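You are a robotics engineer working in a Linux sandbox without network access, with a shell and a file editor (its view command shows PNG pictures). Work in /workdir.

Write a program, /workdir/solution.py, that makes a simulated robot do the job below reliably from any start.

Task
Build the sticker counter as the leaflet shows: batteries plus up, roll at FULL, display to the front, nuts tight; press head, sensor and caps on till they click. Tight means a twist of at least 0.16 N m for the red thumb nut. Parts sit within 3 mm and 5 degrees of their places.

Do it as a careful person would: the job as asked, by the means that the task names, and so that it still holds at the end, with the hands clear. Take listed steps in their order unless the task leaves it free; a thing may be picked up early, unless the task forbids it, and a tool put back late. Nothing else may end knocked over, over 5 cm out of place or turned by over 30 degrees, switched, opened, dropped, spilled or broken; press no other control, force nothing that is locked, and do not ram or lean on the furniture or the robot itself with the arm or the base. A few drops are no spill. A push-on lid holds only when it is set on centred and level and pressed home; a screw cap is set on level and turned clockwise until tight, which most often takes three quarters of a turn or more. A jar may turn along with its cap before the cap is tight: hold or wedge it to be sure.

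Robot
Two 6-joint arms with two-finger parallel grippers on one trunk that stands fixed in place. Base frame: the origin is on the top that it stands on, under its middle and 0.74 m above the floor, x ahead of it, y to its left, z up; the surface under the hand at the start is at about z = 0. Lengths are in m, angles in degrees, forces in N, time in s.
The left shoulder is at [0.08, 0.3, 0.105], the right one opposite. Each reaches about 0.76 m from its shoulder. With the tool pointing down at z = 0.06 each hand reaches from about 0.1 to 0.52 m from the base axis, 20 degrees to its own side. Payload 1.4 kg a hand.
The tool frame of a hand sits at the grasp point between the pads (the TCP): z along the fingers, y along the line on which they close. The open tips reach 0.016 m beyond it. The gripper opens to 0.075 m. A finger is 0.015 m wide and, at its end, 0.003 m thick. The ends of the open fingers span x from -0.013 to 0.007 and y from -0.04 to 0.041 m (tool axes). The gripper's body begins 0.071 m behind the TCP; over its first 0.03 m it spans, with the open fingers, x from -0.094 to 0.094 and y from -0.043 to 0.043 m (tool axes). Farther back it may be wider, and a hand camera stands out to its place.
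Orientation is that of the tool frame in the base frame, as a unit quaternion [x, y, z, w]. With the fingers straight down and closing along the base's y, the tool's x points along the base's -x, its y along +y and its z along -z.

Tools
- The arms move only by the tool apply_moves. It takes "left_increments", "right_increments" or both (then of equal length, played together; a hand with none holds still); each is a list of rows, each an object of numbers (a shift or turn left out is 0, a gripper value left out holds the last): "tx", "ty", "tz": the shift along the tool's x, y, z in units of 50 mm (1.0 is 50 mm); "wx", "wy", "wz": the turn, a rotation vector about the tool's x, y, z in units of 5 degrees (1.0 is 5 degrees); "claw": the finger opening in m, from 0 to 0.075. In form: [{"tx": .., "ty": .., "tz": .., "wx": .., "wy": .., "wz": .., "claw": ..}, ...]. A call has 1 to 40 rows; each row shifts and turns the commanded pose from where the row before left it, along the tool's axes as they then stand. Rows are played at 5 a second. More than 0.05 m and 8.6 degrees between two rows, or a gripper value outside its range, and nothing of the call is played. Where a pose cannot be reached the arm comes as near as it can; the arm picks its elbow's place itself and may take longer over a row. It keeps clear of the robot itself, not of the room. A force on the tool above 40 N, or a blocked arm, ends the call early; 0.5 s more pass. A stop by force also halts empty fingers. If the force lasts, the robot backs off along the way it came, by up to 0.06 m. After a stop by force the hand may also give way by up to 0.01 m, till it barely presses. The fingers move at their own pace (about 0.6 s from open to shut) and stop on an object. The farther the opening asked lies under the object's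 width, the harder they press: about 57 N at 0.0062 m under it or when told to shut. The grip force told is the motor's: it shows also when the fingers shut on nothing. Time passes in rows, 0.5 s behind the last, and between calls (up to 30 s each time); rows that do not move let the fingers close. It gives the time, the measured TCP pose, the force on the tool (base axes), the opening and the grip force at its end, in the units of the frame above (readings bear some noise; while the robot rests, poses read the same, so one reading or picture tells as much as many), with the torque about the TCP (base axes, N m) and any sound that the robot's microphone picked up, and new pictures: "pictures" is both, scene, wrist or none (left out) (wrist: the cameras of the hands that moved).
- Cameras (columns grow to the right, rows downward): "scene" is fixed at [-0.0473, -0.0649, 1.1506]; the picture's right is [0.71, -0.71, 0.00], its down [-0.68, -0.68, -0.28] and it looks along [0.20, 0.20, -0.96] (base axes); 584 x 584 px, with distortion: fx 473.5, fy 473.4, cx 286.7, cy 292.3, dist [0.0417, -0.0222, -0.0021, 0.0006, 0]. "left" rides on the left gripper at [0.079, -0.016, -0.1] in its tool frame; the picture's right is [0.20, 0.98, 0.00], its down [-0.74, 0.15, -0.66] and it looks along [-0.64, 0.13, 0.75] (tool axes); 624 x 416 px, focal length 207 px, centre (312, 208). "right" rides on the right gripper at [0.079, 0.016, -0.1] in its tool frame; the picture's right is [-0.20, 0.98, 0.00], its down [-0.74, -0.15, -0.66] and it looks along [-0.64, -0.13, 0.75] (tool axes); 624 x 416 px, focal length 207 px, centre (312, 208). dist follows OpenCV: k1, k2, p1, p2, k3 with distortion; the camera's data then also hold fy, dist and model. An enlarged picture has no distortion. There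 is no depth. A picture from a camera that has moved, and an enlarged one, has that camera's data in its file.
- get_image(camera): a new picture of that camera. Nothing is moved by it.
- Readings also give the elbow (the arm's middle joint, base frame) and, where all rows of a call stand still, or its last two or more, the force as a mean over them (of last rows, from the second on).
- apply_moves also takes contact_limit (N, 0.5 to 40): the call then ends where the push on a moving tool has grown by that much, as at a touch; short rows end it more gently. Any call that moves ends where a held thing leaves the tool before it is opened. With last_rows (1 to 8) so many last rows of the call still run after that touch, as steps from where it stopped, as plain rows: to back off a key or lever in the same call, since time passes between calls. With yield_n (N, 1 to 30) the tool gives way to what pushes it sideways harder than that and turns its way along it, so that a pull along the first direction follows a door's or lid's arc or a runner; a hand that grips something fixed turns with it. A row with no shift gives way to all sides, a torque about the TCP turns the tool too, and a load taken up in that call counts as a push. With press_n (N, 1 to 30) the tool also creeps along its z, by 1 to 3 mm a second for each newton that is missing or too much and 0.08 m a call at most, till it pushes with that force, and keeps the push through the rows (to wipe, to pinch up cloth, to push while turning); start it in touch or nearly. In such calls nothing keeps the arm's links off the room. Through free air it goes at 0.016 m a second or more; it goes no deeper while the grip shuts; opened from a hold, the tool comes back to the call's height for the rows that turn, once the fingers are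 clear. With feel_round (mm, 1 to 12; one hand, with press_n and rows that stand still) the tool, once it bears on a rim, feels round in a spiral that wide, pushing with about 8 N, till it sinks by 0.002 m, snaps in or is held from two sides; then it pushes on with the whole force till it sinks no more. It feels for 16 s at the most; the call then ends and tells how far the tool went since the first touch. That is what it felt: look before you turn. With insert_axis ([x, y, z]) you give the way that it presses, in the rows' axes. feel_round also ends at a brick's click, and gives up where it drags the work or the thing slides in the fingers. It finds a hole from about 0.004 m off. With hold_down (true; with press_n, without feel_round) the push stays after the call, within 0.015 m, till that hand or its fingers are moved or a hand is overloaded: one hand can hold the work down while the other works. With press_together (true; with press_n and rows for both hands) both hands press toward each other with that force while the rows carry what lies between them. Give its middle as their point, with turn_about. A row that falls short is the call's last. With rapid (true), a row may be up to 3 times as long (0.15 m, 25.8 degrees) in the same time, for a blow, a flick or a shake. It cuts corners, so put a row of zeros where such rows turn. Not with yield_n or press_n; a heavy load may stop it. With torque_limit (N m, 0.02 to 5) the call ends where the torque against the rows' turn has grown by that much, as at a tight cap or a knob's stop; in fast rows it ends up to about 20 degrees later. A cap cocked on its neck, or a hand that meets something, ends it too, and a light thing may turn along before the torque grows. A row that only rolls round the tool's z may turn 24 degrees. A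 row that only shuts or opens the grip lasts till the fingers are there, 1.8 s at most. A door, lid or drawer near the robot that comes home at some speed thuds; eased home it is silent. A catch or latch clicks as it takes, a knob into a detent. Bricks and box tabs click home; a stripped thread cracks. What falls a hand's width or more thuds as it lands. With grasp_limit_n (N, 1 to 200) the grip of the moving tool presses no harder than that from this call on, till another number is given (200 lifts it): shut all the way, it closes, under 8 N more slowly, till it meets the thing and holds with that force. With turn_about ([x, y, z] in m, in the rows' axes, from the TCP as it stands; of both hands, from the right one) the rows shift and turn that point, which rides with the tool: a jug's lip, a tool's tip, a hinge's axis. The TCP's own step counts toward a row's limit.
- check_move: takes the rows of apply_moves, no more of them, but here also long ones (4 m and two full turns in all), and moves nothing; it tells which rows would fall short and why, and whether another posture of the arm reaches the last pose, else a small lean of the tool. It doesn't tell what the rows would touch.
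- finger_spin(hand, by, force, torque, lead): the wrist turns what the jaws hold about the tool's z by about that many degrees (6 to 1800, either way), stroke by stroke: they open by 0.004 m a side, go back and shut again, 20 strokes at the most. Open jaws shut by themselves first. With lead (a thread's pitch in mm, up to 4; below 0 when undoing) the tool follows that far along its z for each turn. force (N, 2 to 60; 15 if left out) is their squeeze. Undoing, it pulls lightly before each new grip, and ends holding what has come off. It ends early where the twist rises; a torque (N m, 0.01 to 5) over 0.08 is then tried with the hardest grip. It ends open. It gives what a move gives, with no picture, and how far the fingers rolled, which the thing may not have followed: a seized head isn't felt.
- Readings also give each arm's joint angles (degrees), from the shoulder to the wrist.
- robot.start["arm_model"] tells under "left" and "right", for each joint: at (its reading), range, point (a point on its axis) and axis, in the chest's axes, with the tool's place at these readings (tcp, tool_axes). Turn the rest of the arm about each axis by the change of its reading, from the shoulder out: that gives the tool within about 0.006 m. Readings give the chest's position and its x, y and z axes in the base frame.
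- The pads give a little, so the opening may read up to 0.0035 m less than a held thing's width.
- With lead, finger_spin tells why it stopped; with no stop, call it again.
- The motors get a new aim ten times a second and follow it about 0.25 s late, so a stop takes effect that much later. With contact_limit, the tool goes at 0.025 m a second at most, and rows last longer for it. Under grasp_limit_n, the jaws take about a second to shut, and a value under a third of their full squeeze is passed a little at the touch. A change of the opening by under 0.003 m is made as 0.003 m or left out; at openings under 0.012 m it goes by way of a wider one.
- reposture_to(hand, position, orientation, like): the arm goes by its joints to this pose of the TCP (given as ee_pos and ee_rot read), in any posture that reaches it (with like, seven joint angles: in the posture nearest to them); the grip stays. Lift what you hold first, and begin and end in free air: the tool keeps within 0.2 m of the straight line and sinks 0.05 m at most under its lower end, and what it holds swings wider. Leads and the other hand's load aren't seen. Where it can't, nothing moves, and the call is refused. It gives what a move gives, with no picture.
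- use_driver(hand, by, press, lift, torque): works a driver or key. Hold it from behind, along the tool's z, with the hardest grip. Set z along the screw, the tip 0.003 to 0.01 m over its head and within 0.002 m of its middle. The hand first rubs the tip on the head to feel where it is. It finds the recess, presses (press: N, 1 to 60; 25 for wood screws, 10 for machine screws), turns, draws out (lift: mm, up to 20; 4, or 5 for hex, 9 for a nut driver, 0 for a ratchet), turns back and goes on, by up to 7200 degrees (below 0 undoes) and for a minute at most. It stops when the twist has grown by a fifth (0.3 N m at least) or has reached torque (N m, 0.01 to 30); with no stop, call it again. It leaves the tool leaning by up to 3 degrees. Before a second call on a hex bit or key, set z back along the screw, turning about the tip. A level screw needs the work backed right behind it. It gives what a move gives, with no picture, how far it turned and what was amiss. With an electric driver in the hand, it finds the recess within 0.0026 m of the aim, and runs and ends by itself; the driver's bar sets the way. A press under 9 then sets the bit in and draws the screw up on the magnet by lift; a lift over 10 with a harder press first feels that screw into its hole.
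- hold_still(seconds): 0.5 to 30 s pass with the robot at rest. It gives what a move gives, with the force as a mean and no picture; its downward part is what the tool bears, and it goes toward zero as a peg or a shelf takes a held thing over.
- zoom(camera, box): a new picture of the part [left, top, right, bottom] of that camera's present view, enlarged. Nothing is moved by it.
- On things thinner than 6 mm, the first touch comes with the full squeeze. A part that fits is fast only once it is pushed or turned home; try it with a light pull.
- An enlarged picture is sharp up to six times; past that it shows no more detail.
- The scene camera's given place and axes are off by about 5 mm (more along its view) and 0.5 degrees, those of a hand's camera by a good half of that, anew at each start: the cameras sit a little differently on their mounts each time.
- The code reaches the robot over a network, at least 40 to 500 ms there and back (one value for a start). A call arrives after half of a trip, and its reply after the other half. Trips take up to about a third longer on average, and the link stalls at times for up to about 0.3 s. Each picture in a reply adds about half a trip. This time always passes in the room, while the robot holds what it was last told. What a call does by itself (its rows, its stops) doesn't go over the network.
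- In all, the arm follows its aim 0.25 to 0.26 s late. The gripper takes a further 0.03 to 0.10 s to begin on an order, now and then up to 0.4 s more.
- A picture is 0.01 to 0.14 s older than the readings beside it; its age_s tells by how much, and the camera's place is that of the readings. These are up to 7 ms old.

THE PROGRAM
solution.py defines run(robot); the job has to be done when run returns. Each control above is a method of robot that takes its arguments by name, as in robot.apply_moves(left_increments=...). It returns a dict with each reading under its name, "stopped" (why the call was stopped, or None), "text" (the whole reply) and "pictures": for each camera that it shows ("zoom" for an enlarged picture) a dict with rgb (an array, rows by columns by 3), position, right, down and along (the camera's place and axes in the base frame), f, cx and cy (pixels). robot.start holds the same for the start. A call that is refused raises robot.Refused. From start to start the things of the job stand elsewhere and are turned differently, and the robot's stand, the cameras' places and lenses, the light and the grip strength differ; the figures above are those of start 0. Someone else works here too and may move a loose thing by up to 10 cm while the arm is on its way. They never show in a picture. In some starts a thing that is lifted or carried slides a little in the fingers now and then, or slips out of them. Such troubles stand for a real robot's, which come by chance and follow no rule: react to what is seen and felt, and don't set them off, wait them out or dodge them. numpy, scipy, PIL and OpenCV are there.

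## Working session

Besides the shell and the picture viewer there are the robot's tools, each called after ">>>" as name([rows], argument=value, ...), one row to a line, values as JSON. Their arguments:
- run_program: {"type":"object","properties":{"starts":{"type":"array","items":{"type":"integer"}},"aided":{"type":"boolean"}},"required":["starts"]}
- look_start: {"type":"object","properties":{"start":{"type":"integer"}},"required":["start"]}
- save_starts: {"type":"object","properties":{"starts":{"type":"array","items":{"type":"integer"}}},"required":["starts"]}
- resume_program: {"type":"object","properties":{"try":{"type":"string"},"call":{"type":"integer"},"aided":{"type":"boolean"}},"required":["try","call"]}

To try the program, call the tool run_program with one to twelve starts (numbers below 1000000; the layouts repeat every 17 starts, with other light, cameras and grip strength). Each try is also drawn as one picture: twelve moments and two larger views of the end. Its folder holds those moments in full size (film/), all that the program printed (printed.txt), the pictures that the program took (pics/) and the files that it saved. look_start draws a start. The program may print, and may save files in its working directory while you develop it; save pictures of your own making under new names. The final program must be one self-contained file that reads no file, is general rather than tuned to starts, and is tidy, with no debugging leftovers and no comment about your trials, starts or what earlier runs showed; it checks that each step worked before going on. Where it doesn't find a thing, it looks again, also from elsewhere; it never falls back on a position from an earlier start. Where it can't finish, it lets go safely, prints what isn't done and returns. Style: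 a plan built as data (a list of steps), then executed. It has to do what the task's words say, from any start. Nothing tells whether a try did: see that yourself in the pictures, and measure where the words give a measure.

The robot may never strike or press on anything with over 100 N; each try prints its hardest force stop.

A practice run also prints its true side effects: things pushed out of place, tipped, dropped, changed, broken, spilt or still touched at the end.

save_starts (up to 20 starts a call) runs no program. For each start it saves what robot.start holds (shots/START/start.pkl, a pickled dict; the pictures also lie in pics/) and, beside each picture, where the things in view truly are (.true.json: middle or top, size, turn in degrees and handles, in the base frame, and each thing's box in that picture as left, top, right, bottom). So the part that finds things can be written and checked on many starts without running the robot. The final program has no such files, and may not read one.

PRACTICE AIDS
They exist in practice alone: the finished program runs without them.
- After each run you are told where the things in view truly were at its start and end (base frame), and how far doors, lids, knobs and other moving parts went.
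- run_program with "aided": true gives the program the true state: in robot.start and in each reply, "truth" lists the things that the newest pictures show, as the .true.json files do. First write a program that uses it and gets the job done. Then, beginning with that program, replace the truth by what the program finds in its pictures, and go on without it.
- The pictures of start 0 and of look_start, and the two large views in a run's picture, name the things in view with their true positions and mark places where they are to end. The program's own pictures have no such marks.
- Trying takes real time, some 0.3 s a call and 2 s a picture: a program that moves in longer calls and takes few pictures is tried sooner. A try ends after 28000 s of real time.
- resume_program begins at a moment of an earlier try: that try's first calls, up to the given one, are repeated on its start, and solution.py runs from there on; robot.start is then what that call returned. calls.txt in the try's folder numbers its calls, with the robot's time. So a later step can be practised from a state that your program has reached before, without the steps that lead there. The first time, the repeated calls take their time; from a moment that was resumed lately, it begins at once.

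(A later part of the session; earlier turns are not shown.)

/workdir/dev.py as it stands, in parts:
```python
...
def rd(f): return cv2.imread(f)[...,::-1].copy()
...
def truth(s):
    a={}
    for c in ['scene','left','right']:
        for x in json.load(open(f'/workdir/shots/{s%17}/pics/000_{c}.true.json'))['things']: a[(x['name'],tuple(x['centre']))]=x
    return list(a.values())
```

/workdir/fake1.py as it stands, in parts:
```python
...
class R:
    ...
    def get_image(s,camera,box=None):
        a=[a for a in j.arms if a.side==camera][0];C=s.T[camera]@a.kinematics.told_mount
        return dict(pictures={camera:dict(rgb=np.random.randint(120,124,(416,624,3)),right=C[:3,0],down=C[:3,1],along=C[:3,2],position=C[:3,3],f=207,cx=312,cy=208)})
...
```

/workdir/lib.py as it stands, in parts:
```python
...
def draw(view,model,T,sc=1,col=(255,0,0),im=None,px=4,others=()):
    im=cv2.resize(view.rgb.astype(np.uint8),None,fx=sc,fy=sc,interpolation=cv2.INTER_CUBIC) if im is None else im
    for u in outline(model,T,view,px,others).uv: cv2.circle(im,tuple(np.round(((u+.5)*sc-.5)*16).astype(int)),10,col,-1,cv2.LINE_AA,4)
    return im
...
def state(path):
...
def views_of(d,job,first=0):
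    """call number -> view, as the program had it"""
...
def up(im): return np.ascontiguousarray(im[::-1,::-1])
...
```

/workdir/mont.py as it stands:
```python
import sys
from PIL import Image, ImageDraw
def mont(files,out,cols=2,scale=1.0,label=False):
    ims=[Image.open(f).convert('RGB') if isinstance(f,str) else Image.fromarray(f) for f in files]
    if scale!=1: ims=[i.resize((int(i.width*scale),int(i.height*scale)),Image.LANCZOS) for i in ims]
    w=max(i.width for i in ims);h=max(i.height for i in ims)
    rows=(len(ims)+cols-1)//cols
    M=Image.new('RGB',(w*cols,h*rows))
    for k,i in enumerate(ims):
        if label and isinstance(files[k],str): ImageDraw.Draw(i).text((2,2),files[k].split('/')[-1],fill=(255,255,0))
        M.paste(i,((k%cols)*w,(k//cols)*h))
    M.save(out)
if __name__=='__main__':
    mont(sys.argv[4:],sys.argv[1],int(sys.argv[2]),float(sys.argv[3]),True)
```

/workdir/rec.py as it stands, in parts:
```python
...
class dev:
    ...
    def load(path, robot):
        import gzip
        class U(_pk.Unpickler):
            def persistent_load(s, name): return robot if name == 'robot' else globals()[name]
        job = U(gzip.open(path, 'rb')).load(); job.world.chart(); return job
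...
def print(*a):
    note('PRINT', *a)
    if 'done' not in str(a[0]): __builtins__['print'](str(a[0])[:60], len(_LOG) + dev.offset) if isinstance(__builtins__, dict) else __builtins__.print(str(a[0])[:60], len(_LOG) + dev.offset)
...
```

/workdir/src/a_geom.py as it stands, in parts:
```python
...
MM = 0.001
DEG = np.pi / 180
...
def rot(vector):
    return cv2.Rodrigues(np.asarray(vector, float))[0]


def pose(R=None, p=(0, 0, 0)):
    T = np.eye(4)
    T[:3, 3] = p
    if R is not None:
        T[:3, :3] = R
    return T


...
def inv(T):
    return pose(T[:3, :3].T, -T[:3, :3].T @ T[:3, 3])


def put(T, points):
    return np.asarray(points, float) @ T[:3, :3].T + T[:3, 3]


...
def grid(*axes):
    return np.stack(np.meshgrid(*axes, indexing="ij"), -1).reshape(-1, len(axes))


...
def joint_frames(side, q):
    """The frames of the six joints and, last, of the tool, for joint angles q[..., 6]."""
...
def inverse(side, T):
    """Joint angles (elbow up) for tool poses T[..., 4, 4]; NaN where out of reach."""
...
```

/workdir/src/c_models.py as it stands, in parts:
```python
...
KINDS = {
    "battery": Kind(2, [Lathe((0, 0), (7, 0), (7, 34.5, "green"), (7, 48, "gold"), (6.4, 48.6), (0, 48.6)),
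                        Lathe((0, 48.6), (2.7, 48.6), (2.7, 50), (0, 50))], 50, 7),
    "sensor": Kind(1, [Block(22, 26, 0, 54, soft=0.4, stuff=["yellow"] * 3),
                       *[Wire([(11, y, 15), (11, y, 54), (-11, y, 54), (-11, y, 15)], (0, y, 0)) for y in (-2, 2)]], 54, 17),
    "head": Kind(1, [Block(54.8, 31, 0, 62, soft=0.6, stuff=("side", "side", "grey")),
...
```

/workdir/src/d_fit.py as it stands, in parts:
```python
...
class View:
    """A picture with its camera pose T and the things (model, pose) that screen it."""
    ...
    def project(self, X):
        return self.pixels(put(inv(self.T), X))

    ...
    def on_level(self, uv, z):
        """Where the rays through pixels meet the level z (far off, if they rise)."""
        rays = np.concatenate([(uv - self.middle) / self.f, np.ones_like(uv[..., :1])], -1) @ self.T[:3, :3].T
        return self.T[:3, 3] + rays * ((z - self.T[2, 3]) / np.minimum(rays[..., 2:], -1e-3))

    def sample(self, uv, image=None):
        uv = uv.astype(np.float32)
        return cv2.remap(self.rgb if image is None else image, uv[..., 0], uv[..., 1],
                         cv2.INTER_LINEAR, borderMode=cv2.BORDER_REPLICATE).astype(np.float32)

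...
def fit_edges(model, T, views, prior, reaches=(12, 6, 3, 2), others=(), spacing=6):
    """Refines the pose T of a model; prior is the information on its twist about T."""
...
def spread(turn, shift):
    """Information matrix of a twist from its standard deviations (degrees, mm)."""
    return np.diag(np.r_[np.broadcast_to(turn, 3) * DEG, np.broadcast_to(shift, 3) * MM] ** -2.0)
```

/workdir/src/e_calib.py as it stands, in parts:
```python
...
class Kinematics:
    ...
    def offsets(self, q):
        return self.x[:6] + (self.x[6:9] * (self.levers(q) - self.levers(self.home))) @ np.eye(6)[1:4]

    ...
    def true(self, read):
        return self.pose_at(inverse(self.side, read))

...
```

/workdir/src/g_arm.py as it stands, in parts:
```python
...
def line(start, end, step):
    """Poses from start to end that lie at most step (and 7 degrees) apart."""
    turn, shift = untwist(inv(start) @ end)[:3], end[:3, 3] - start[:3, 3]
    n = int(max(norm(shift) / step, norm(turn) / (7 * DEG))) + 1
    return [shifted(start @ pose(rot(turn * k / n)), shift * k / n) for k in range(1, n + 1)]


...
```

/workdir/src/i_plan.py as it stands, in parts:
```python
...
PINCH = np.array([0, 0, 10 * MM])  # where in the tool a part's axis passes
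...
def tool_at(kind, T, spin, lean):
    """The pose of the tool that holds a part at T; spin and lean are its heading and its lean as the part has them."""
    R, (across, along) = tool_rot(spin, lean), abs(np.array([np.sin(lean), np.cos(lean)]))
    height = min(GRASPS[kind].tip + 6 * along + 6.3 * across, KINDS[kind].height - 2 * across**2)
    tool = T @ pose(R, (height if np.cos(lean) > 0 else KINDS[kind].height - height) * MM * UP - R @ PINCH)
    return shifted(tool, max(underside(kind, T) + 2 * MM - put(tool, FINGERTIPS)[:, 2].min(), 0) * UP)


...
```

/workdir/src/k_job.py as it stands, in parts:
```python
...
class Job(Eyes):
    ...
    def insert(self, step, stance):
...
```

```bash
cd /workdir && grep -A32 "BATTERY 2" runs/019_start3/notes.txt | sed 's/  */ /g' | cut -c1-190; python3 - <<'E'
import sys;sys.path.insert(0,'/workdir')
from lib import *
st,log=load('/workdir/runs/019_start3',False)
for i in range(100,106):
    n,kw,r=log[i]
    print(i+1,n,list(kw),r.get('right_joint angles'),r.get('right_ee_pos'),r.get('right_ft_force'),r.get('right_elbow'))
print(log[101][2]['text'][:900])
E
```

```text
[94] BATTERY 2
[94] direct 13.6 8 17
[94] chosen 7.9 right f0 60 41 right f0 60 41 [160. -60. 0.] [0. 0. 1.]
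[94] route 0 1 1 short -2.0 ends 18.3 40.0 least 18.3
[95] route 0 0 0 short -2.0 ends 40.0 19.5 least 19.5
[97] hover 0 sup 0.74 [1.7 3.3 0.5] [ 0.6 -0.2 -0. ]
[99] settled 0 [ 0.4 -0.1 -1.7] bias [ 0.3 -0.1 0.3]
[100] gripped 13.1 F [ 1.4 -0.1 1.1]
[101] route 1 7 7 short 1.1 ends 8.9 40.0 least 8.2
[102] right {} stopped in row 23 (right hand): the arm was blocked; the commanded pose is now the measured one F [-0.1 0.2 0. ]
[102] PRINT battery 2: the right arm was stopped on its way
[102] SETBACK the right arm was stopped on its way [array([177.6, -70.4, 50.7])]
[102] state 31 cpu 93 mem 280
[103] route 0 0 0 short -15.0 ends 40.0 40.0 least 40.0
[105] in hand sup 0.77 n 261 [-0. 0.2 0. -0.5 0.2 0.8] 9
[106] down at 1.6 askew 1
[108] direct 2.0 33 17
[108] chosen 2.0 left f0 -60 0 left f0 30 0 [376.4 107.9 20.5] [0. 0. 1.]
[108] route 0 0 0 short -0.4 ends 20.2 40.0 least 20.2
[109] route 0 1 1 short -2.0 ends 40.0 19.6 least 19.6
[111] hover 0 sup 0.67 [-1.7 -4.5 5.3] [-0.8 0.5 0. ]
[115] settled 2 [-0. -0.2 -0.8] bias [-0.3 -0.3 -0.2]
[116] gripped 13.1 F [-0.6 1. -0.2]
[117] route 0 2 2 short -1.9 ends 40.0 7.0 least 7.0
[120] in hand sup 0.77 n 297 [ 0.3 -0.4 0. -0.3 -0.1 -2.6] 9
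[120] base sup 0.65 n 666 [ 0.1 -0.5 0.1 0.2 0.8 0.9]
[123] in hand sup 0.76 n 298 [-0. -0. -0. 0. -0. -0.1] 9
[123] base sup 0.65 n 676 [ 0.2 -0.4 0.1 -0.2 1. 0.9]
[126] settled 3 [-0.3 0. 0.1] bias [1.2 0. 0.5]
[126] over 48.0 [0.3 0.1] tilt [-0.3 0.2] F [-0.6 0.7 0. ] w 13.1
[127] stopped at 21.1 [-0. -0.2] tilt [-0.3 0.5] F [-1.4 1. 0. ] w 13.1
[130] placed sup 0.76 n 250 col 0.37 [-0.2 -0.6 1.7]
[130] state 2 cpu 110 mem 280
101 apply_moves ['right_increments'] [10.7, 47.8, 0.0, 52.7, 53.2, 60.3, -40.1] [0.5798, -0.1433, 0.0731] [0.5, 0.2, -0.5] [0.2721, -0.2599, 0.282]
102 apply_moves ['right_increments'] [61.9, -27.9, 0.0, 137.3, 35.9, 94.3, 5.0] [0.1847, -0.0852, 0.0913] [-0.1, 0.2, 0.0] [0.0112, -0.3911, 0.338]
103 apply_moves ['left_increments'] [61.9, -27.9, 0.0, 137.2, 35.9, 94.3, 5.0] [0.1848, -0.0851, 0.0914] [-1.0, -0.6, -1.9] [0.0112, -0.3911, 0.338]
104 apply_moves ['right_increments'] [52.0, -25.7, 0.0, 141.2, 27.2, 85.5, -4.6] [0.2144, -0.0868, 0.0739] [0.1, 0.9, 0.6] [0.002, -0.3748, 0.3431]
105 zoom ['camera', 'box'] None None None None
106 apply_moves ['right_increments', 'contact_limit'] [52.3, -23.2, 0.0, 148.3, 16.2, 85.6, -4.6] [0.2161, -0.0833, 0.0413] [0.2, -0.5, -0.9] [0.009, -0.3661, 0.3479]
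t: 205.2
left_ee_pos: [0.2214, 0.3126, 0.1727]
left_ee_rot: [0.037, 0.994, 0.019, 0.098]
left_ft_force: [0.3, 0.0, -0.6]
left_moment: [-0.02, -0.02, 0.03]
left_width: 0.0
left_grip_force: 40.2
left_joint angles: [-1.4, -23.5, 0.0, 111.2, 80.9, 91.4, -5.8]
left_elbow: [-0.025, 0.2979, 0.3471]
right_ee_pos: [0.1847, -0.0852, 0.0913]
right_ee_rot: [-0.444, 0.844, 0.135, 0.269]
right_ft_force: [-0.1, 0.2, 0.0]
right_moment: [0.0, -0.03, 0.02]
right_width: 0.0131
right_grip_force: 51.6
right_joint angles: [61.9, -27.9, 0.0, 137.3, 35.9, 94.3, 5.0]
right_elbow: [0.0112, -0.3911, 0.338]
right joints allow a turn about the tool's z of: [120.0, -130.0]
the right forearm leant on something, up to 36 N
chest position: [0.0002, -0.0001, 0.1052]
chest axes: [[1.0, 0.0, 0.0], [0.0, 1.0, 0.0], [0.0, 0.0, 1.0]]
hardest press of base, trunk or arm so far: 34 N
stops so far: 1
stopped in row 23 (right han
```

```bash
cd /workdir && python3 - <<'E'
from lib import *
np.set_printoptions(precision=3)
for side,q in (('right',[61.9,-27.9,137.3,35.9,4.3,5]),('left',[-29.1,3.6,142,69.6,-16.4,27.4])):
    print([F[:3,3] for F in joint_frames(side,np.array(q)*DEG)])
E
grep -l "leant" runs/*/rec.pkl; python3 - <<'E'
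import sys;sys.path.insert(0,'/workdir')
from lib import *
for d in sorted(glob.glob('/workdir/runs/01[1-9]*')):
    if not os.path.exists(d+'/rec.pkl'): continue
    st,log=load(d,False)
    for i,(n,kw,r) in enumerate(log):
        if isinstance(r,str): continue
        for l in r['text'].split('\n'):
            if 'leant' in l or 'struck' in l or 'touch' in l and 'stopped' not in l:
                s='right' if 'right' in l else 'left';print(d[-12:],i+1,l[:80],r.get(s+'_joint angles'),r.get(s+'_ee_pos'))
E
```

```text
[array([ 0.06 , -0.3  ,  0.105]), array([ 0.069, -0.282,  0.105]), array([ 0.011, -0.391,  0.338]), array([ 0.129, -0.17 ,  0.314]), array([ 0.149, -0.133,  0.253]), array([ 0.149, -0.133,  0.253]), array([ 0.162, -0.074,  0.092])]
[array([0.06 , 0.3  , 0.105]), array([0.077, 0.29 , 0.105]), array([0.092, 0.282, 0.368]), array([0.256, 0.191, 0.2  ]), array([0.219, 0.212, 0.14 ]), array([0.219, 0.212, 0.14 ]), array([0.094, 0.249, 0.027])]
runs/017_start18/rec.pkl
runs/019_start3/rec.pkl
s/012_start2 82 the right tool went since the first touch: [0.0032, -0.0018, -0.0257] [62.1, 42.2, 0.0, 57.5, 63.1, 88.7, 2.3] [0.2788, 0.1253, 0.0763]
s/012_start2 170 the right tool went since the first touch: [0.0019, -0.0013, -0.0016] [59.1, 37.2, 0.0, 64.4, 57.4, 77.6, -28.0] [0.2938, 0.1216, 0.0862]
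s/012_start2 175 the right tool went since the first touch: [-0.001, -0.0005, -0.0008] [59.0, 30.2, 0.0, 76.8, 46.2, 75.7, -27.5] [0.2882, 0.1208, 0.0869]
s/012_start2 180 the right tool went since the first touch: [0.0009, -0.0003, -0.0027] [57.3, 25.4, 0.0, 86.4, 35.7, 72.1, -27.0] [0.291, 0.1194, 0.0859]
s/012_start6 149 the left tool went since the first touch: [0.0019, -0.0017, -0.0006] [33.3, 29.4, 0.0, 76.9, 76.5, 88.2, -56.5] [0.3829, 0.1258, 0.084]
s/012_start6 154 the left tool went since the first touch: [0.0016, 0.0012, -0.0009] [33.2, 33.3, 0.0, 71.4, 81.6, 89.0, -56.5] [0.385, 0.1274, 0.0848]
s/012_start6 159 the left tool went since the first touch: [0.0027, 0.0014, -0.0004] [34.0, 39.0, 0.0, 63.2, 89.0, 90.9, -56.8] [0.3871, 0.1267, 0.0864]
s/014_start6 265 the right tool went since the first touch: [-0.0015, -0.0003, 0.0008] [59.2, 33.4, 0.0, 73.9, 70.6, 107.5, -104.5] [0.3613, 0.0281, 0.0913]
/017_start18 212 the left forearm leant on something, up to 28 N [29.0, 2.8, 0.0, 143.0, 66.4, 106.5, -27.4] [0.1502, 0.3261, 0.0276]
/017_start18 213 the left forearm leant on something, up to 35 N [28.9, 3.5, 0.0, 142.3, 67.7, 106.5, -27.4] [0.1497, 0.3268, 0.0311]
/017_start18 214 the left forearm leant on something, up to 45 N [29.1, 3.6, 0.0, 142.0, 69.6, 106.4, -27.4] [0.1459, 0.3281, 0.0364]
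/017_start18 215 the left forearm leant on something, up to 31 N [28.9, 5.1, 0.0, 140.8, 71.5, 106.4, -27.5] [0.1457, 0.3286, 0.0417]
/017_start18 216 the left forearm leant on something, up to 43 N [29.2, 4.9, 0.0, 140.5, 73.6, 106.3, -27.5] [0.1421, 0.33, 0.0481]
/017_start18 217 the left forearm leant on something, up to 44 N [28.9, 6.6, 0.0, 139.1, 77.6, 106.3, -27.6] [0.1391, 0.332, 0.0596]
/017_start18 218 the left forearm leant on something, up to 43 N [28.8, 8.2, 0.0, 137.7, 81.6, 106.4, -27.7] [0.1363, 0.3338, 0.0718]
/017_start18 219 the left forearm leant on something, up to 12 N [29.0, 8.0, 0.0, 137.7, 81.4, 106.4, -27.6] [0.1365, 0.3337, 0.0713]
/017_start18 220 the left forearm leant on something, up to 12 N [29.0, 8.1, 0.0, 137.7, 81.6, 106.4, -27.6] [0.1365, 0.3336, 0.0717]
/017_start18 221 the left forearm leant on something, up to 7 N [28.9, -1.9, 0.0, 139.2, 72.2, 106.5, -27.4] [0.1585, 0.3218, 0.0505]
/017_start19 124 the right tool went since the first touch: [-0.0013, 0.0038, -0.0009] [70.0, 43.4, 0.0, 53.6, 78.3, 101.2, -109.7] [0.2946, 0.1309, 0.0999]
/017_start19 210 the right tool went since the first touch: [0.0041, 0.0016, -0.0101] [71.2, 43.4, 0.0, 58.8, 73.1, 106.2, -105.7] [0.2981, 0.13, 0.0837]
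/017_start19 568 the left tool went since the first touch: [-0.0014, -0.0017, -0.0003] [56.2, 5.6, 0.0, 99.4, 75.0, 95.4, 7.8] [0.2096, 0.0941, 0.122]
/017_start19 825 the right tool went since the first touch: [0.0, -0.0002, -0.0016] [48.2, 30.5, 0.0, 77.2, 55.5, 89.7, 2.8] [0.3461, 0.0251, 0.0723]
/017_start24 538 the left tool went since the first touch: [0.0005, -0.0005, -0.0029] [50.9, 31.1, 0.0, 66.6, 74.3, 88.2, -10.4] [0.313, -0.0073, 0.1139]
/017_start29 123 the right tool went since the first touch: [-0.0026, 0.0003, -0.0258] [46.1, 32.7, 0.0, 74.0, 65.5, 88.2, -40.2] [0.3643, -0.0177, 0.0713]
s/019_start3 102 the right forearm leant on something, up to 36 N [61.9, -27.9, 0.0, 137.3, 35.9, 94.3, 5.0] [0.1847, -0.0852, 0.0913]
```

View /workdir/runs/019_start3/film.png

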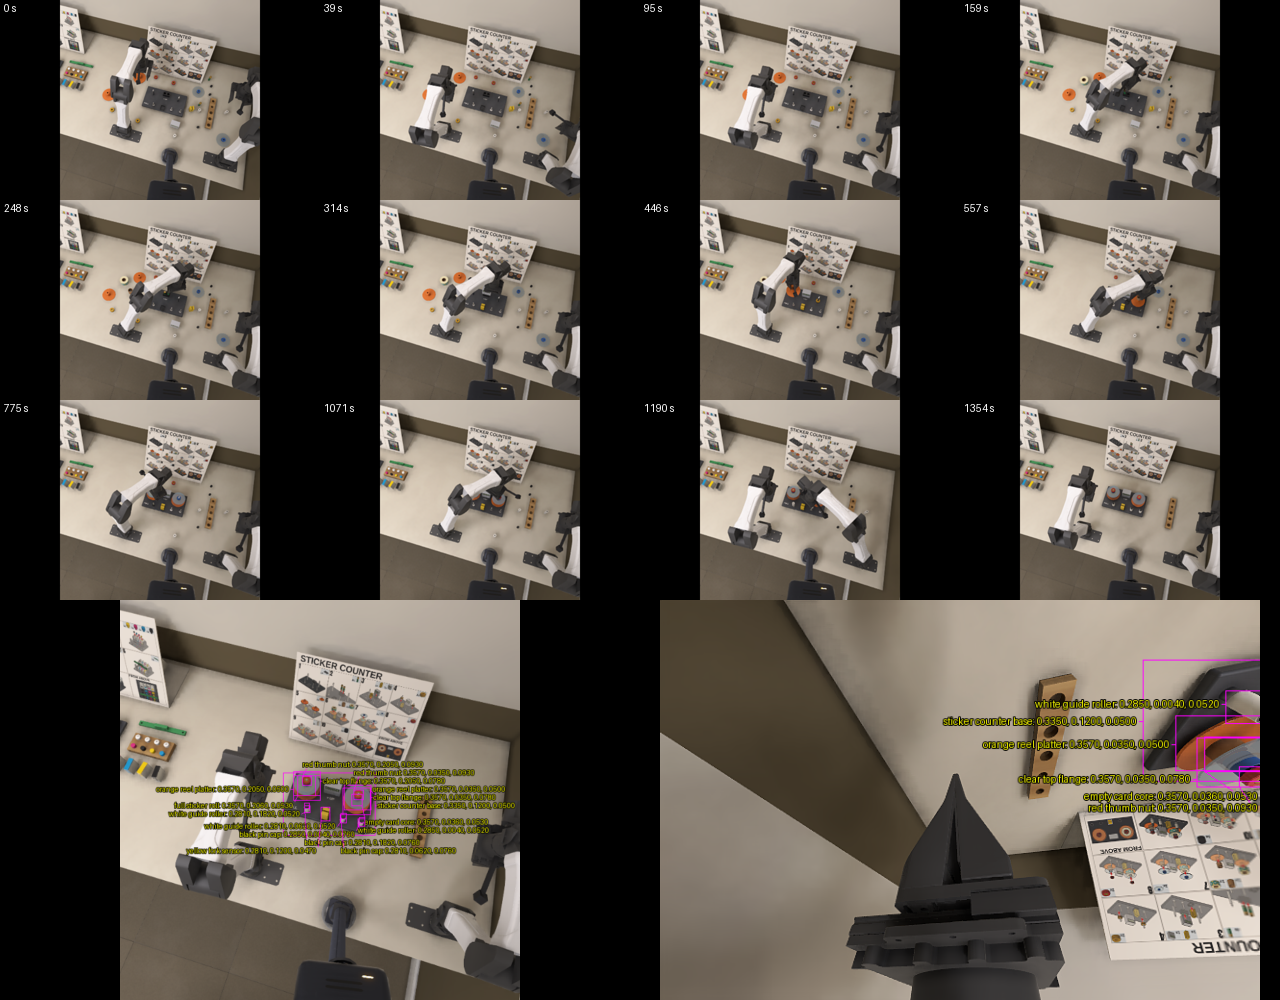

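```bash
cd /workdir && cat > solution.py <<'E'
import cv2, numpy as np
def run(robot):
    p=robot.get_image(camera='scene')['pictures']['scene'];cv2.imwrite('x_scene.png',p['rgb'][...,::-1])
    for k,b in enumerate(([292,250,584,542],[100,150,392,442])):
        p=robot.zoom(camera='scene',box=b)['pictures']['zoom'];cv2.imwrite('x_zoom%d.png'%k,p['rgb'][...,::-1])
E
```

```text
(no output)
```

>>> resume_program(try="019_start3", call=102)

```text
start 3: the program ran to its end; ended at 206 s after 3 calls; force stops 0; side effects: sc cell1 is still touched; picture: runs/020_start3/film.png
truly, at the start (base frame, m): sticker counter base middle [0.335, 0.12, 0.05], turned -90.0 degrees; brass thrust bush middle [0.157, 0.252, 0.006], turned -165.0 degrees; orange reel platter middle [0.277, 0.502, 0.018], turned 143.0 degrees; clear top flange middle [0.192, -0.297, 0.008], turned 90.0 degrees; brass thrust bush middle [0.18, 0.439, 0.006], turned 34.0 degrees; orange reel platter middle [0.461, 0.341, 0.018], turned 179.0 degrees; clear top flange middle [0.47, -0.085, 0.008], turned -102.0 degrees; full sticker roll middle [0.4, 0.432, 0.017], turned 180.0 degrees; empty card core middle [0.338, 0.364, 0.017], turned -18.0 degrees; white guide roller middle [0.333, -0.114, 0.018], turned 69.0 degrees; white guide roller middle [0.129, -0.001, 0.018], turned -159.0 degrees; white guide roller middle [0.371, -0.285, 0.018], turned -37.0 degrees; green battery middle [0.376, -0.109, 0.025], turned 146.0 degrees; green battery middle [0.583, -0.138, 0.025], turned -105.0 degrees; red thumb nut middle [0.495, 0.23, 0.007], turned 171.0 degrees; red thumb nut middle [0.486, 0.097, 0.007], turned -100.0 degrees
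truly, at the end (base frame, m): sticker counter base middle [0.335, 0.12, 0.05], turned -90.0 degrees; brass thrust bush middle [0.157, 0.252, 0.006], turned -165.0 degrees; orange reel platter middle [0.277, 0.502, 0.018], turned 143.0 degrees; brass thrust bush middle [0.18, 0.439, 0.006], turned 34.0 degrees; orange reel platter middle [0.461, 0.341, 0.018], turned 179.0 degrees; clear top flange middle [0.47, -0.085, 0.008], turned -102.0 degrees; full sticker roll middle [0.4, 0.432, 0.017], turned 180.0 degrees; empty card core middle [0.338, 0.364, 0.017], turned -18.0 degrees; white guide roller middle [0.333, -0.114, 0.018], turned 69.0 degrees; white guide roller middle [0.129, -0.001, 0.018], turned -159.0 degrees; white guide roller middle [0.371, -0.285, 0.018], turned -37.0 degrees; green battery middle [0.377, 0.132, 0.045], turned -139.0 degrees; green battery middle [0.178, -0.07, 0.074], turned -109.0 degrees; red thumb nut middle [0.495, 0.23, 0.007], turned 171.0 degrees; red thumb nut middle [0.486, 0.097, 0.007], turned -100.0 degrees; black pin cap middle [0.536, -0.163, 0.006], turned 64.0 degrees
```

```bash
cd /workdir && python3 -c "
from lib import *
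mont([rd('runs/020_start3/x_%s.png'%n) for n in ('scene','zoom0')],'v/a.png',2,1)"
```

```text
(no output)
```

View /workdir/v/a.png

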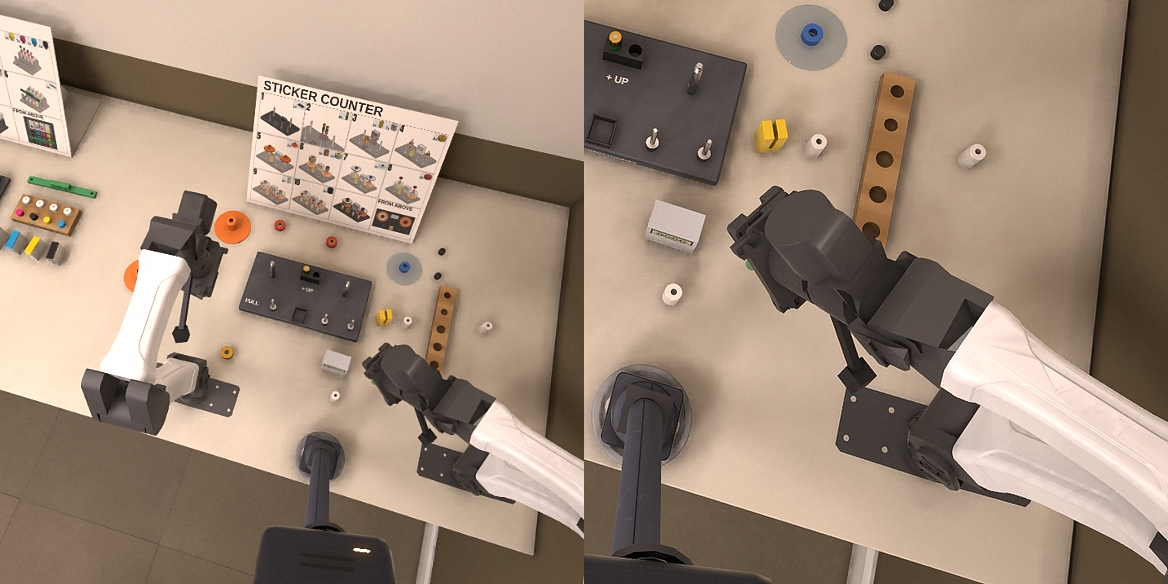

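```bash
cd /workdir && python3 - <<'E'
from lib import *
np.set_printoptions(precision=3)
st,log=load('runs/017_start18',False)
for i in (208,211,212,213,215,217,220):
    r=log[i][2];T=pose(Rotation.from_quat(r['left_ee_rot']).as_matrix(),r['left_ee_pos']);q=inverse('left',T)
    print(i+1,(q/DEG).round(1),[F[:3,3] for F in joint_frames('left',q)[2:5]],put(T,[.079,-.016,-.1]))
for x in truth(18): print(x['name'],x['centre'],x.get('size'))
import json
c=json.load(open('start0/pics/000_scene.json'));print({k:v for k,v in c.items() if k!='dist'})
st,log=load('runs/019_start3',False);p=st['pictures']['scene']
v=View(dict(p,rgb=np.zeros((584,584,3))))
print(v.on_level(np.array([[568,208],[535,553],[428,437.]]),0),v.project(np.array([[.124,.294,.256],[.127,-.193,.127],[.011,-.391,.338]])))
E
```

```text
209 [-27.1  -3.  139.8  73.4  16.9  28.5] [array([0.066, 0.297, 0.369]), array([0.254, 0.201, 0.231]), array([0.221, 0.218, 0.167])] [0.137 0.33  0.182]
212 [-29.1   2.9 143.   66.3  16.5  27.3] [array([0.089, 0.284, 0.369]), array([0.253, 0.193, 0.2  ]), array([0.218, 0.212, 0.137])] [0.137 0.325 0.155]
213 [-28.9   3.6 142.3  67.6  16.6  27.4] [array([0.092, 0.282, 0.368]), array([0.256, 0.192, 0.199]), array([0.22 , 0.212, 0.138])] [0.139 0.324 0.159]
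214 [-29.3   3.6 142.   69.5  16.4  27.4] [array([0.092, 0.282, 0.368]), array([0.256, 0.19 , 0.2  ]), array([0.219, 0.211, 0.14 ])] [0.139 0.324 0.165]
216 [-29.1   4.9 140.5  73.7  16.3  27.5] [array([0.097, 0.279, 0.368]), array([0.262, 0.188, 0.201]), array([0.221, 0.21 , 0.143])] [0.143 0.322 0.176]
218 [-28.9   8.2 137.7  81.6  16.4  27.6] [array([0.11 , 0.272, 0.366]), array([0.274, 0.182, 0.197]), array([0.226, 0.208, 0.147])] [0.153 0.317 0.198]
221 [-28.9  -1.9 139.1  72.2  16.5  27.4] [array([0.07 , 0.294, 0.369]), array([0.254, 0.193, 0.23 ]), array([0.222, 0.21 , 0.165])] [0.14  0.324 0.178]
sticker counter base [0.344, 0.127, 0.05] [0.28, 0.15, 0.1]
orange reel platter [0.302, 0.469, 0.018] [0.09, 0.088, 0.036]
clear top flange [0.191, -0.028, 0.008] [0.084, 0.082, 0.015]
brass thrust bush [0.089, 0.576, 0.006] [0.028, 0.027, 0.012]
orange reel platter [0.292, 0.34, 0.018] [0.09, 0.088, 0.036]
clear top flange [0.387, -0.101, 0.008] [0.084, 0.082, 0.015]
full sticker roll [0.435, 0.487, 0.017] [0.058, 0.057, 0.034]
empty card core [0.147, 0.418, 0.017] [0.032, 0.032, 0.034]
white guide roller [0.218, 0.128, 0.018] [0.018, 0.018, 0.036]
white guide roller [0.467, -0.097, 0.018] [0.018, 0.018, 0.036]
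white guide roller [0.148, -0.128, 0.018] [0.018, 0.018, 0.036]
green battery [0.615, -0.138, 0.025] [0.014, 0.014, 0.05]
green battery [0.111, -0.118, 0.025] [0.014, 0.014, 0.05]
red thumb nut [0.465, 0.107, 0.007] [0.028, 0.026, 0.013]
red thumb nut [0.46, 0.209, 0.007] [0.028, 0.026, 0.013]
black pin cap [0.396, -0.305, 0.006] [0.015, 0.015, 0.012]
{'position': [-0.0473, -0.0649, 1.1506], 'right': [0.7055, -0.7087, 0.0], 'down': [-0.6805, -0.6773, -0.2796], 'along': [0.1982, 0.1972, -0.9601], 'f': 473.5, 'cx': 286.7, 'cy': 292.3, 'fy': 473.4, 'model': 'radial', 'age_s': 0.024}
[[ 0.747 -0.446  0.   ]
 [-0.054 -0.448  0.   ]
 [ 0.104 -0.208  0.   ]] [[183.959 331.021]
 [440.719 417.535]
 [616.397 526.22 ]]
```

```bash
cd /workdir && python3 - <<'E'
from lib import *
np.set_printoptions(precision=0)
job=state('runs/017_start18/state00.pkl');k=job.arms[0].kinematics
st,log=load('runs/017_start18',False)
for i in (211,212,213,215,216,217):
    r=log[i][2];T=pose(Rotation.from_quat(r['left_ee_rot']).as_matrix(),r['left_ee_pos'])
    F=joint_frames('left',inverse('left',T)+k.offsets(inverse('left',T)))
    P=put(job.world.base.T,np.array([-62,-54,78])*MM)
    print(i+1,put(inv(k.true(T)),P)/MM,put(inv(F[3]),P)/MM,put(inv(F[2]),P)/MM)
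ims=[]
for s in range(17):
    im=rd('shots/%d/pics/000_scene.png'%s) if os.path.exists('shots/%d/pics/000_scene.png'%s) else rd(glob.glob('shots/%d/pics/*scene.png'%s)[0])
    p=pickle.load(open('shots/%d/start.pkl'%s,'rb'))['pictures']['scene'];v=View(p)
    X=grid(np.arange(.8,-.25,-.005),np.arange(.9,-.9,-.005),[0.])
    t=v.sample(v.project(X).reshape(210,360,2)).astype(np.uint8)
    for y in (-.45,.45): cv2.line(t,(int((.9-y)/.005),150),(int((.9-y)/.005),209),(255,0,0),1)
    ims.append(t)
mont(ims,'v/a.png',4,1)
E
```

```text
212 [-123.   47. -152.] [86. 14. 95.] [366.  14.  18.]
213 [-122.   46. -153.] [85. 13. 94.] [364.  13.  15.]
214 [-123.   49. -154.] [83. 15. 96.] [364.  15.  14.]
216 [-124.   49. -156.] [81. 14. 97.] [360.  14.   8.]
217 [-123.   49. -159.] [78. 13. 96.] [355.  13.   3.]
218 [-122.   50. -163.] [74. 13. 96.] [350.  13.  -1.]
```

View /workdir/v/a.png

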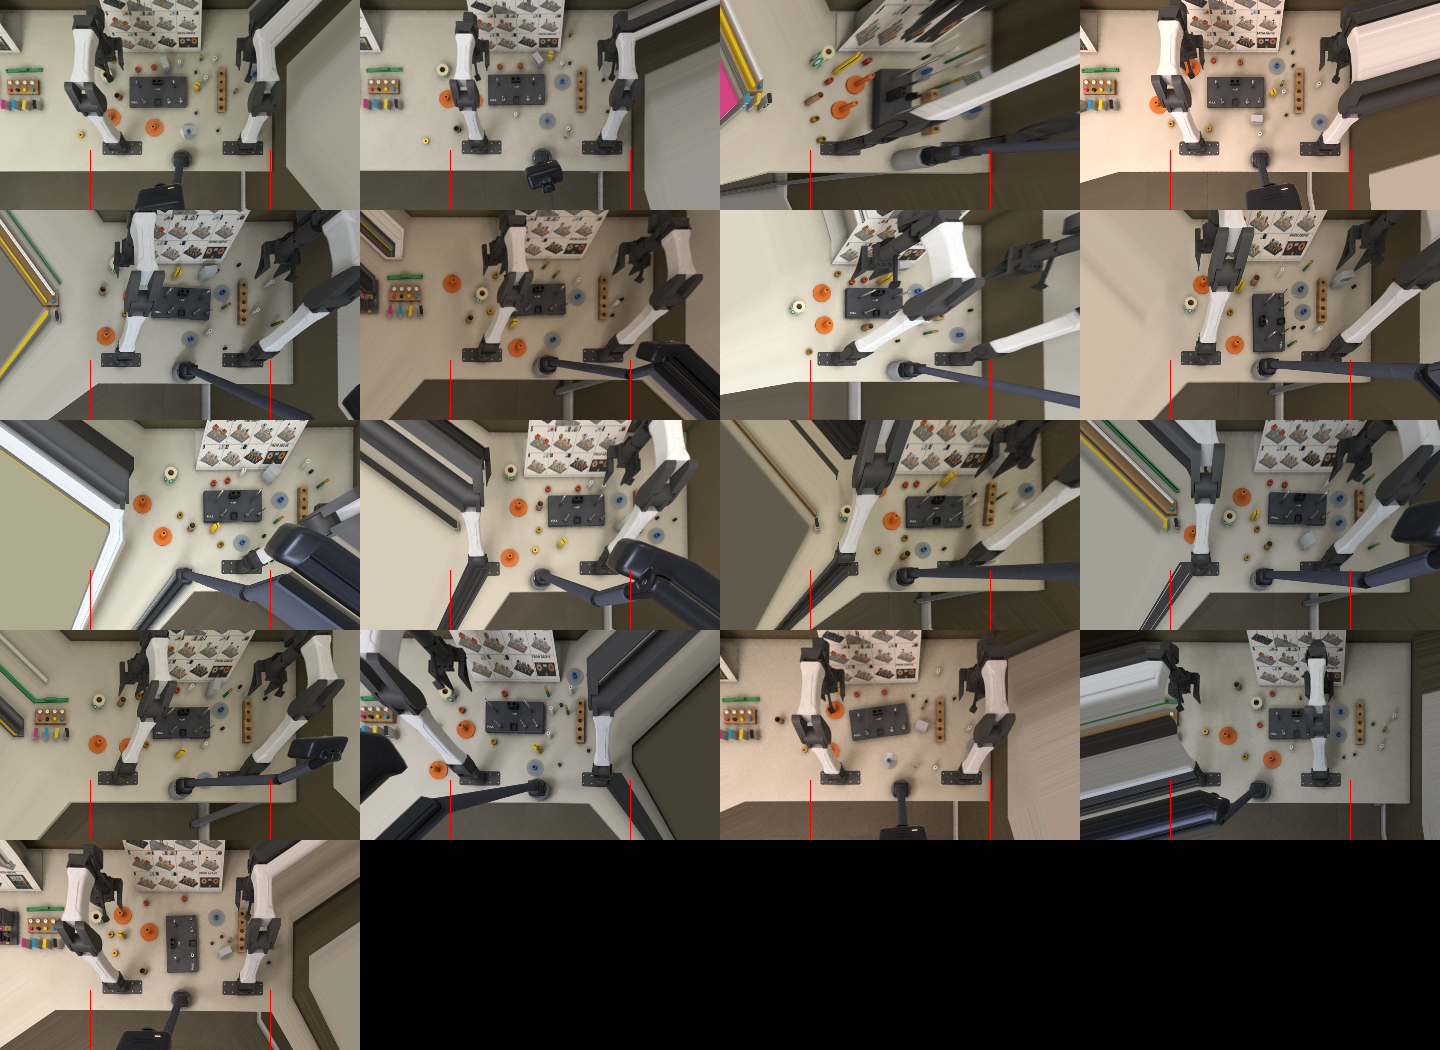

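```bash
cd /workdir && ls runs/019_start0/s0{37,41,42,47,48,50}*.jpg; python3 -c "
from lib import *
fs=[sorted(glob.glob('runs/019_start0/s%04d_*.jpg'%c))[-1] for c in (379,419,428,471,483,489,500,506,422)]
mont([rd(f) for f in fs],'v/a.png',3,.7)"
```

```text
runs/019_start0/s0379_049.jpg
runs/019_start0/s0419_051.jpg
runs/019_start0/s0422_052.jpg
runs/019_start0/s0428_053.jpg
runs/019_start0/s0471_057.jpg
runs/019_start0/s0473_058.jpg
runs/019_start0/s0483_059.jpg
runs/019_start0/s0489_060.jpg
runs/019_start0/s0500_062.jpg
runs/019_start0/s0506_063.jpg
runs/019_start0/s0508_064.jpg
```

View /workdir/v/a.png

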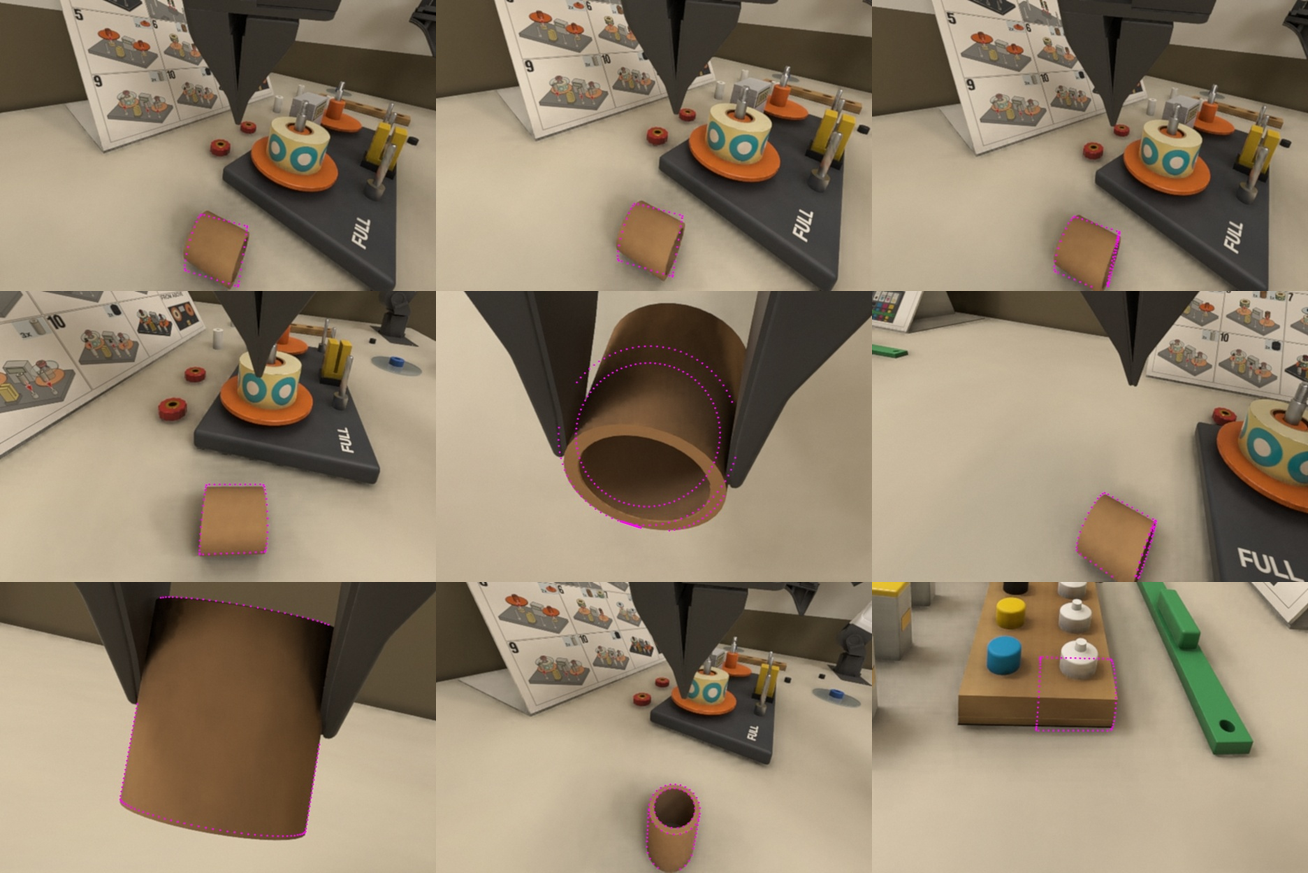

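```bash
cd /workdir && cat > t.py <<'E'
from lib import *
d='runs/019_start0';job=state(d+'/state33.pkl')
V,log=views_of(d,job,465)
for i in range(471,486):
    n,kw,r=log[i]
    if n=='apply_moves':
        s='right' if 'right_increments' in kw else 'left'
        T=job.arms[0].kinematics.true(pose(Rotation.from_quat(r['left_ee_rot']).as_matrix(),r['left_ee_pos']))
        print(i+1,s,len(kw[s+'_increments']),T[:3,3]/MM,'z',T[:3,2],r['left_width'],r['left_grip_force'],r['left_ft_force'],r['stopped'])
v=V[483];best=[]
tool=v.tool;pinch=pose(None,PINCH)
g0=inv(tool_at('core',np.eye(4),0,-43*DEG))
for sw,x,z in grid(np.arange(-90,91,10),[-8,-4,0,4,8],[-8,-4,0,4,8]):
    T=tool@pinch@pose(rot([0,sw*DEG,0]),(x*MM,0,z*MM))@inv(pinch)@g0
    f=fit_edges(KINDS['core'].model,T,[v],spread([3,3,.01],2),(4,2,1),spacing=8)
    best.append((f.support,sw,x,z,f.T))
best.sort(key=lambda b:-b[0])
for b in best[:3]: print(b[:4],(inv(tool)@b[4])[:3,2:].T*[[1],[1000]])
print(g0[:3,2:].T*[[1],[1000]])
mont([rd(d+'/s0473_058.jpg'),up(draw(v,KINDS['core'].model,best[0][4]))],'v/a.png',2,1)
E
python3 t.py
```

```text
472 left 19 [343.27 312.77  63.68] z [ 0.7   0.19 -0.69] 0.0501 0.0 [-0.3, 0.1, 0.9] None
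474 left 1 [344.93 312.66  62.27] z [ 0.7   0.19 -0.69] 0.0501 0.1 [-0.8, -0.4, 0.7] None
475 left 4 [344.65 311.5   26.  ] z [ 0.7   0.19 -0.69] 0.0501 0.1 [-0.7, -0.3, 0.5] None
476 left 1 [346.91 313.33  23.58] z [ 0.7   0.19 -0.69] 0.0501 0.1 [0.0, 0.2, 0.7] None
477 left 1 [346.21 313.95  23.39] z [ 0.7   0.19 -0.69] 0.0501 0.1 [1.1, 0.2, -0.5] None
478 left 1 [346.21 314.05  23.39] z [ 0.7   0.19 -0.69] 0.0501 0.0 [0.8, 0.2, 0.7] None
479 left 1 [345.42 313.64  22.18] z [ 0.7   0.19 -0.69] 0.0501 0.1 [0.6, 0.5, -0.5] None
480 left 3 [345.73 313.55  22.28] z [ 0.69  0.19 -0.69] 0.03 11.3 [0.2, 0.2, -0.3] None
481 left 4 [345.66 313.39  60.98] z [ 0.7   0.19 -0.69] 0.03 10.9 [0.9, 0.1, -0.3] None
482 left 17 [283.   333.63  67.32] z [-0.14 -0.55 -0.82] 0.0297 10.4 [0.1, -1.3, -0.3] None
484 left 14 [282.23 333.43  42.28] z [-0.15 -0.57 -0.81] 0.0297 10.0 [-0.4, -0.2, -0.7] stopped in row 12 (left hand): the force on the tool changed by as much as was asked; the commanded pose now lies on the row's line, as far along as the tool got
485 left 3 [282.94 334.54  42.2 ] z [-0.15 -0.56 -0.82] 0.0399 0.1 [0.5, 0.8, 0.0] None
486 left 3 [283.47 334.61  75.2 ] z [-0.14 -0.56 -0.82] 0.0399 0.0 [0.8, -0.1, -1.1] None
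(np.float64(0.7944498562807185), np.int64(-40), np.int64(0), np.int64(8)) [[  1.     0.03  -0.07]
 [-26.98  -0.53  20.31]]
(np.float64(0.7937901016889302), np.int64(-50), np.int64(0), np.int64(4)) [[  1.     0.03  -0.06]
 [-26.95  -0.54  20.25]]
(np.float64(0.5011760440198861), np.int64(-40), np.int64(0), np.int64(4)) [[  0.99   0.01  -0.14]
 [-26.28  -0.43  20.51]]
[[  0.68   0.    -0.73]
 [-16.83   0.    28.05]]
```

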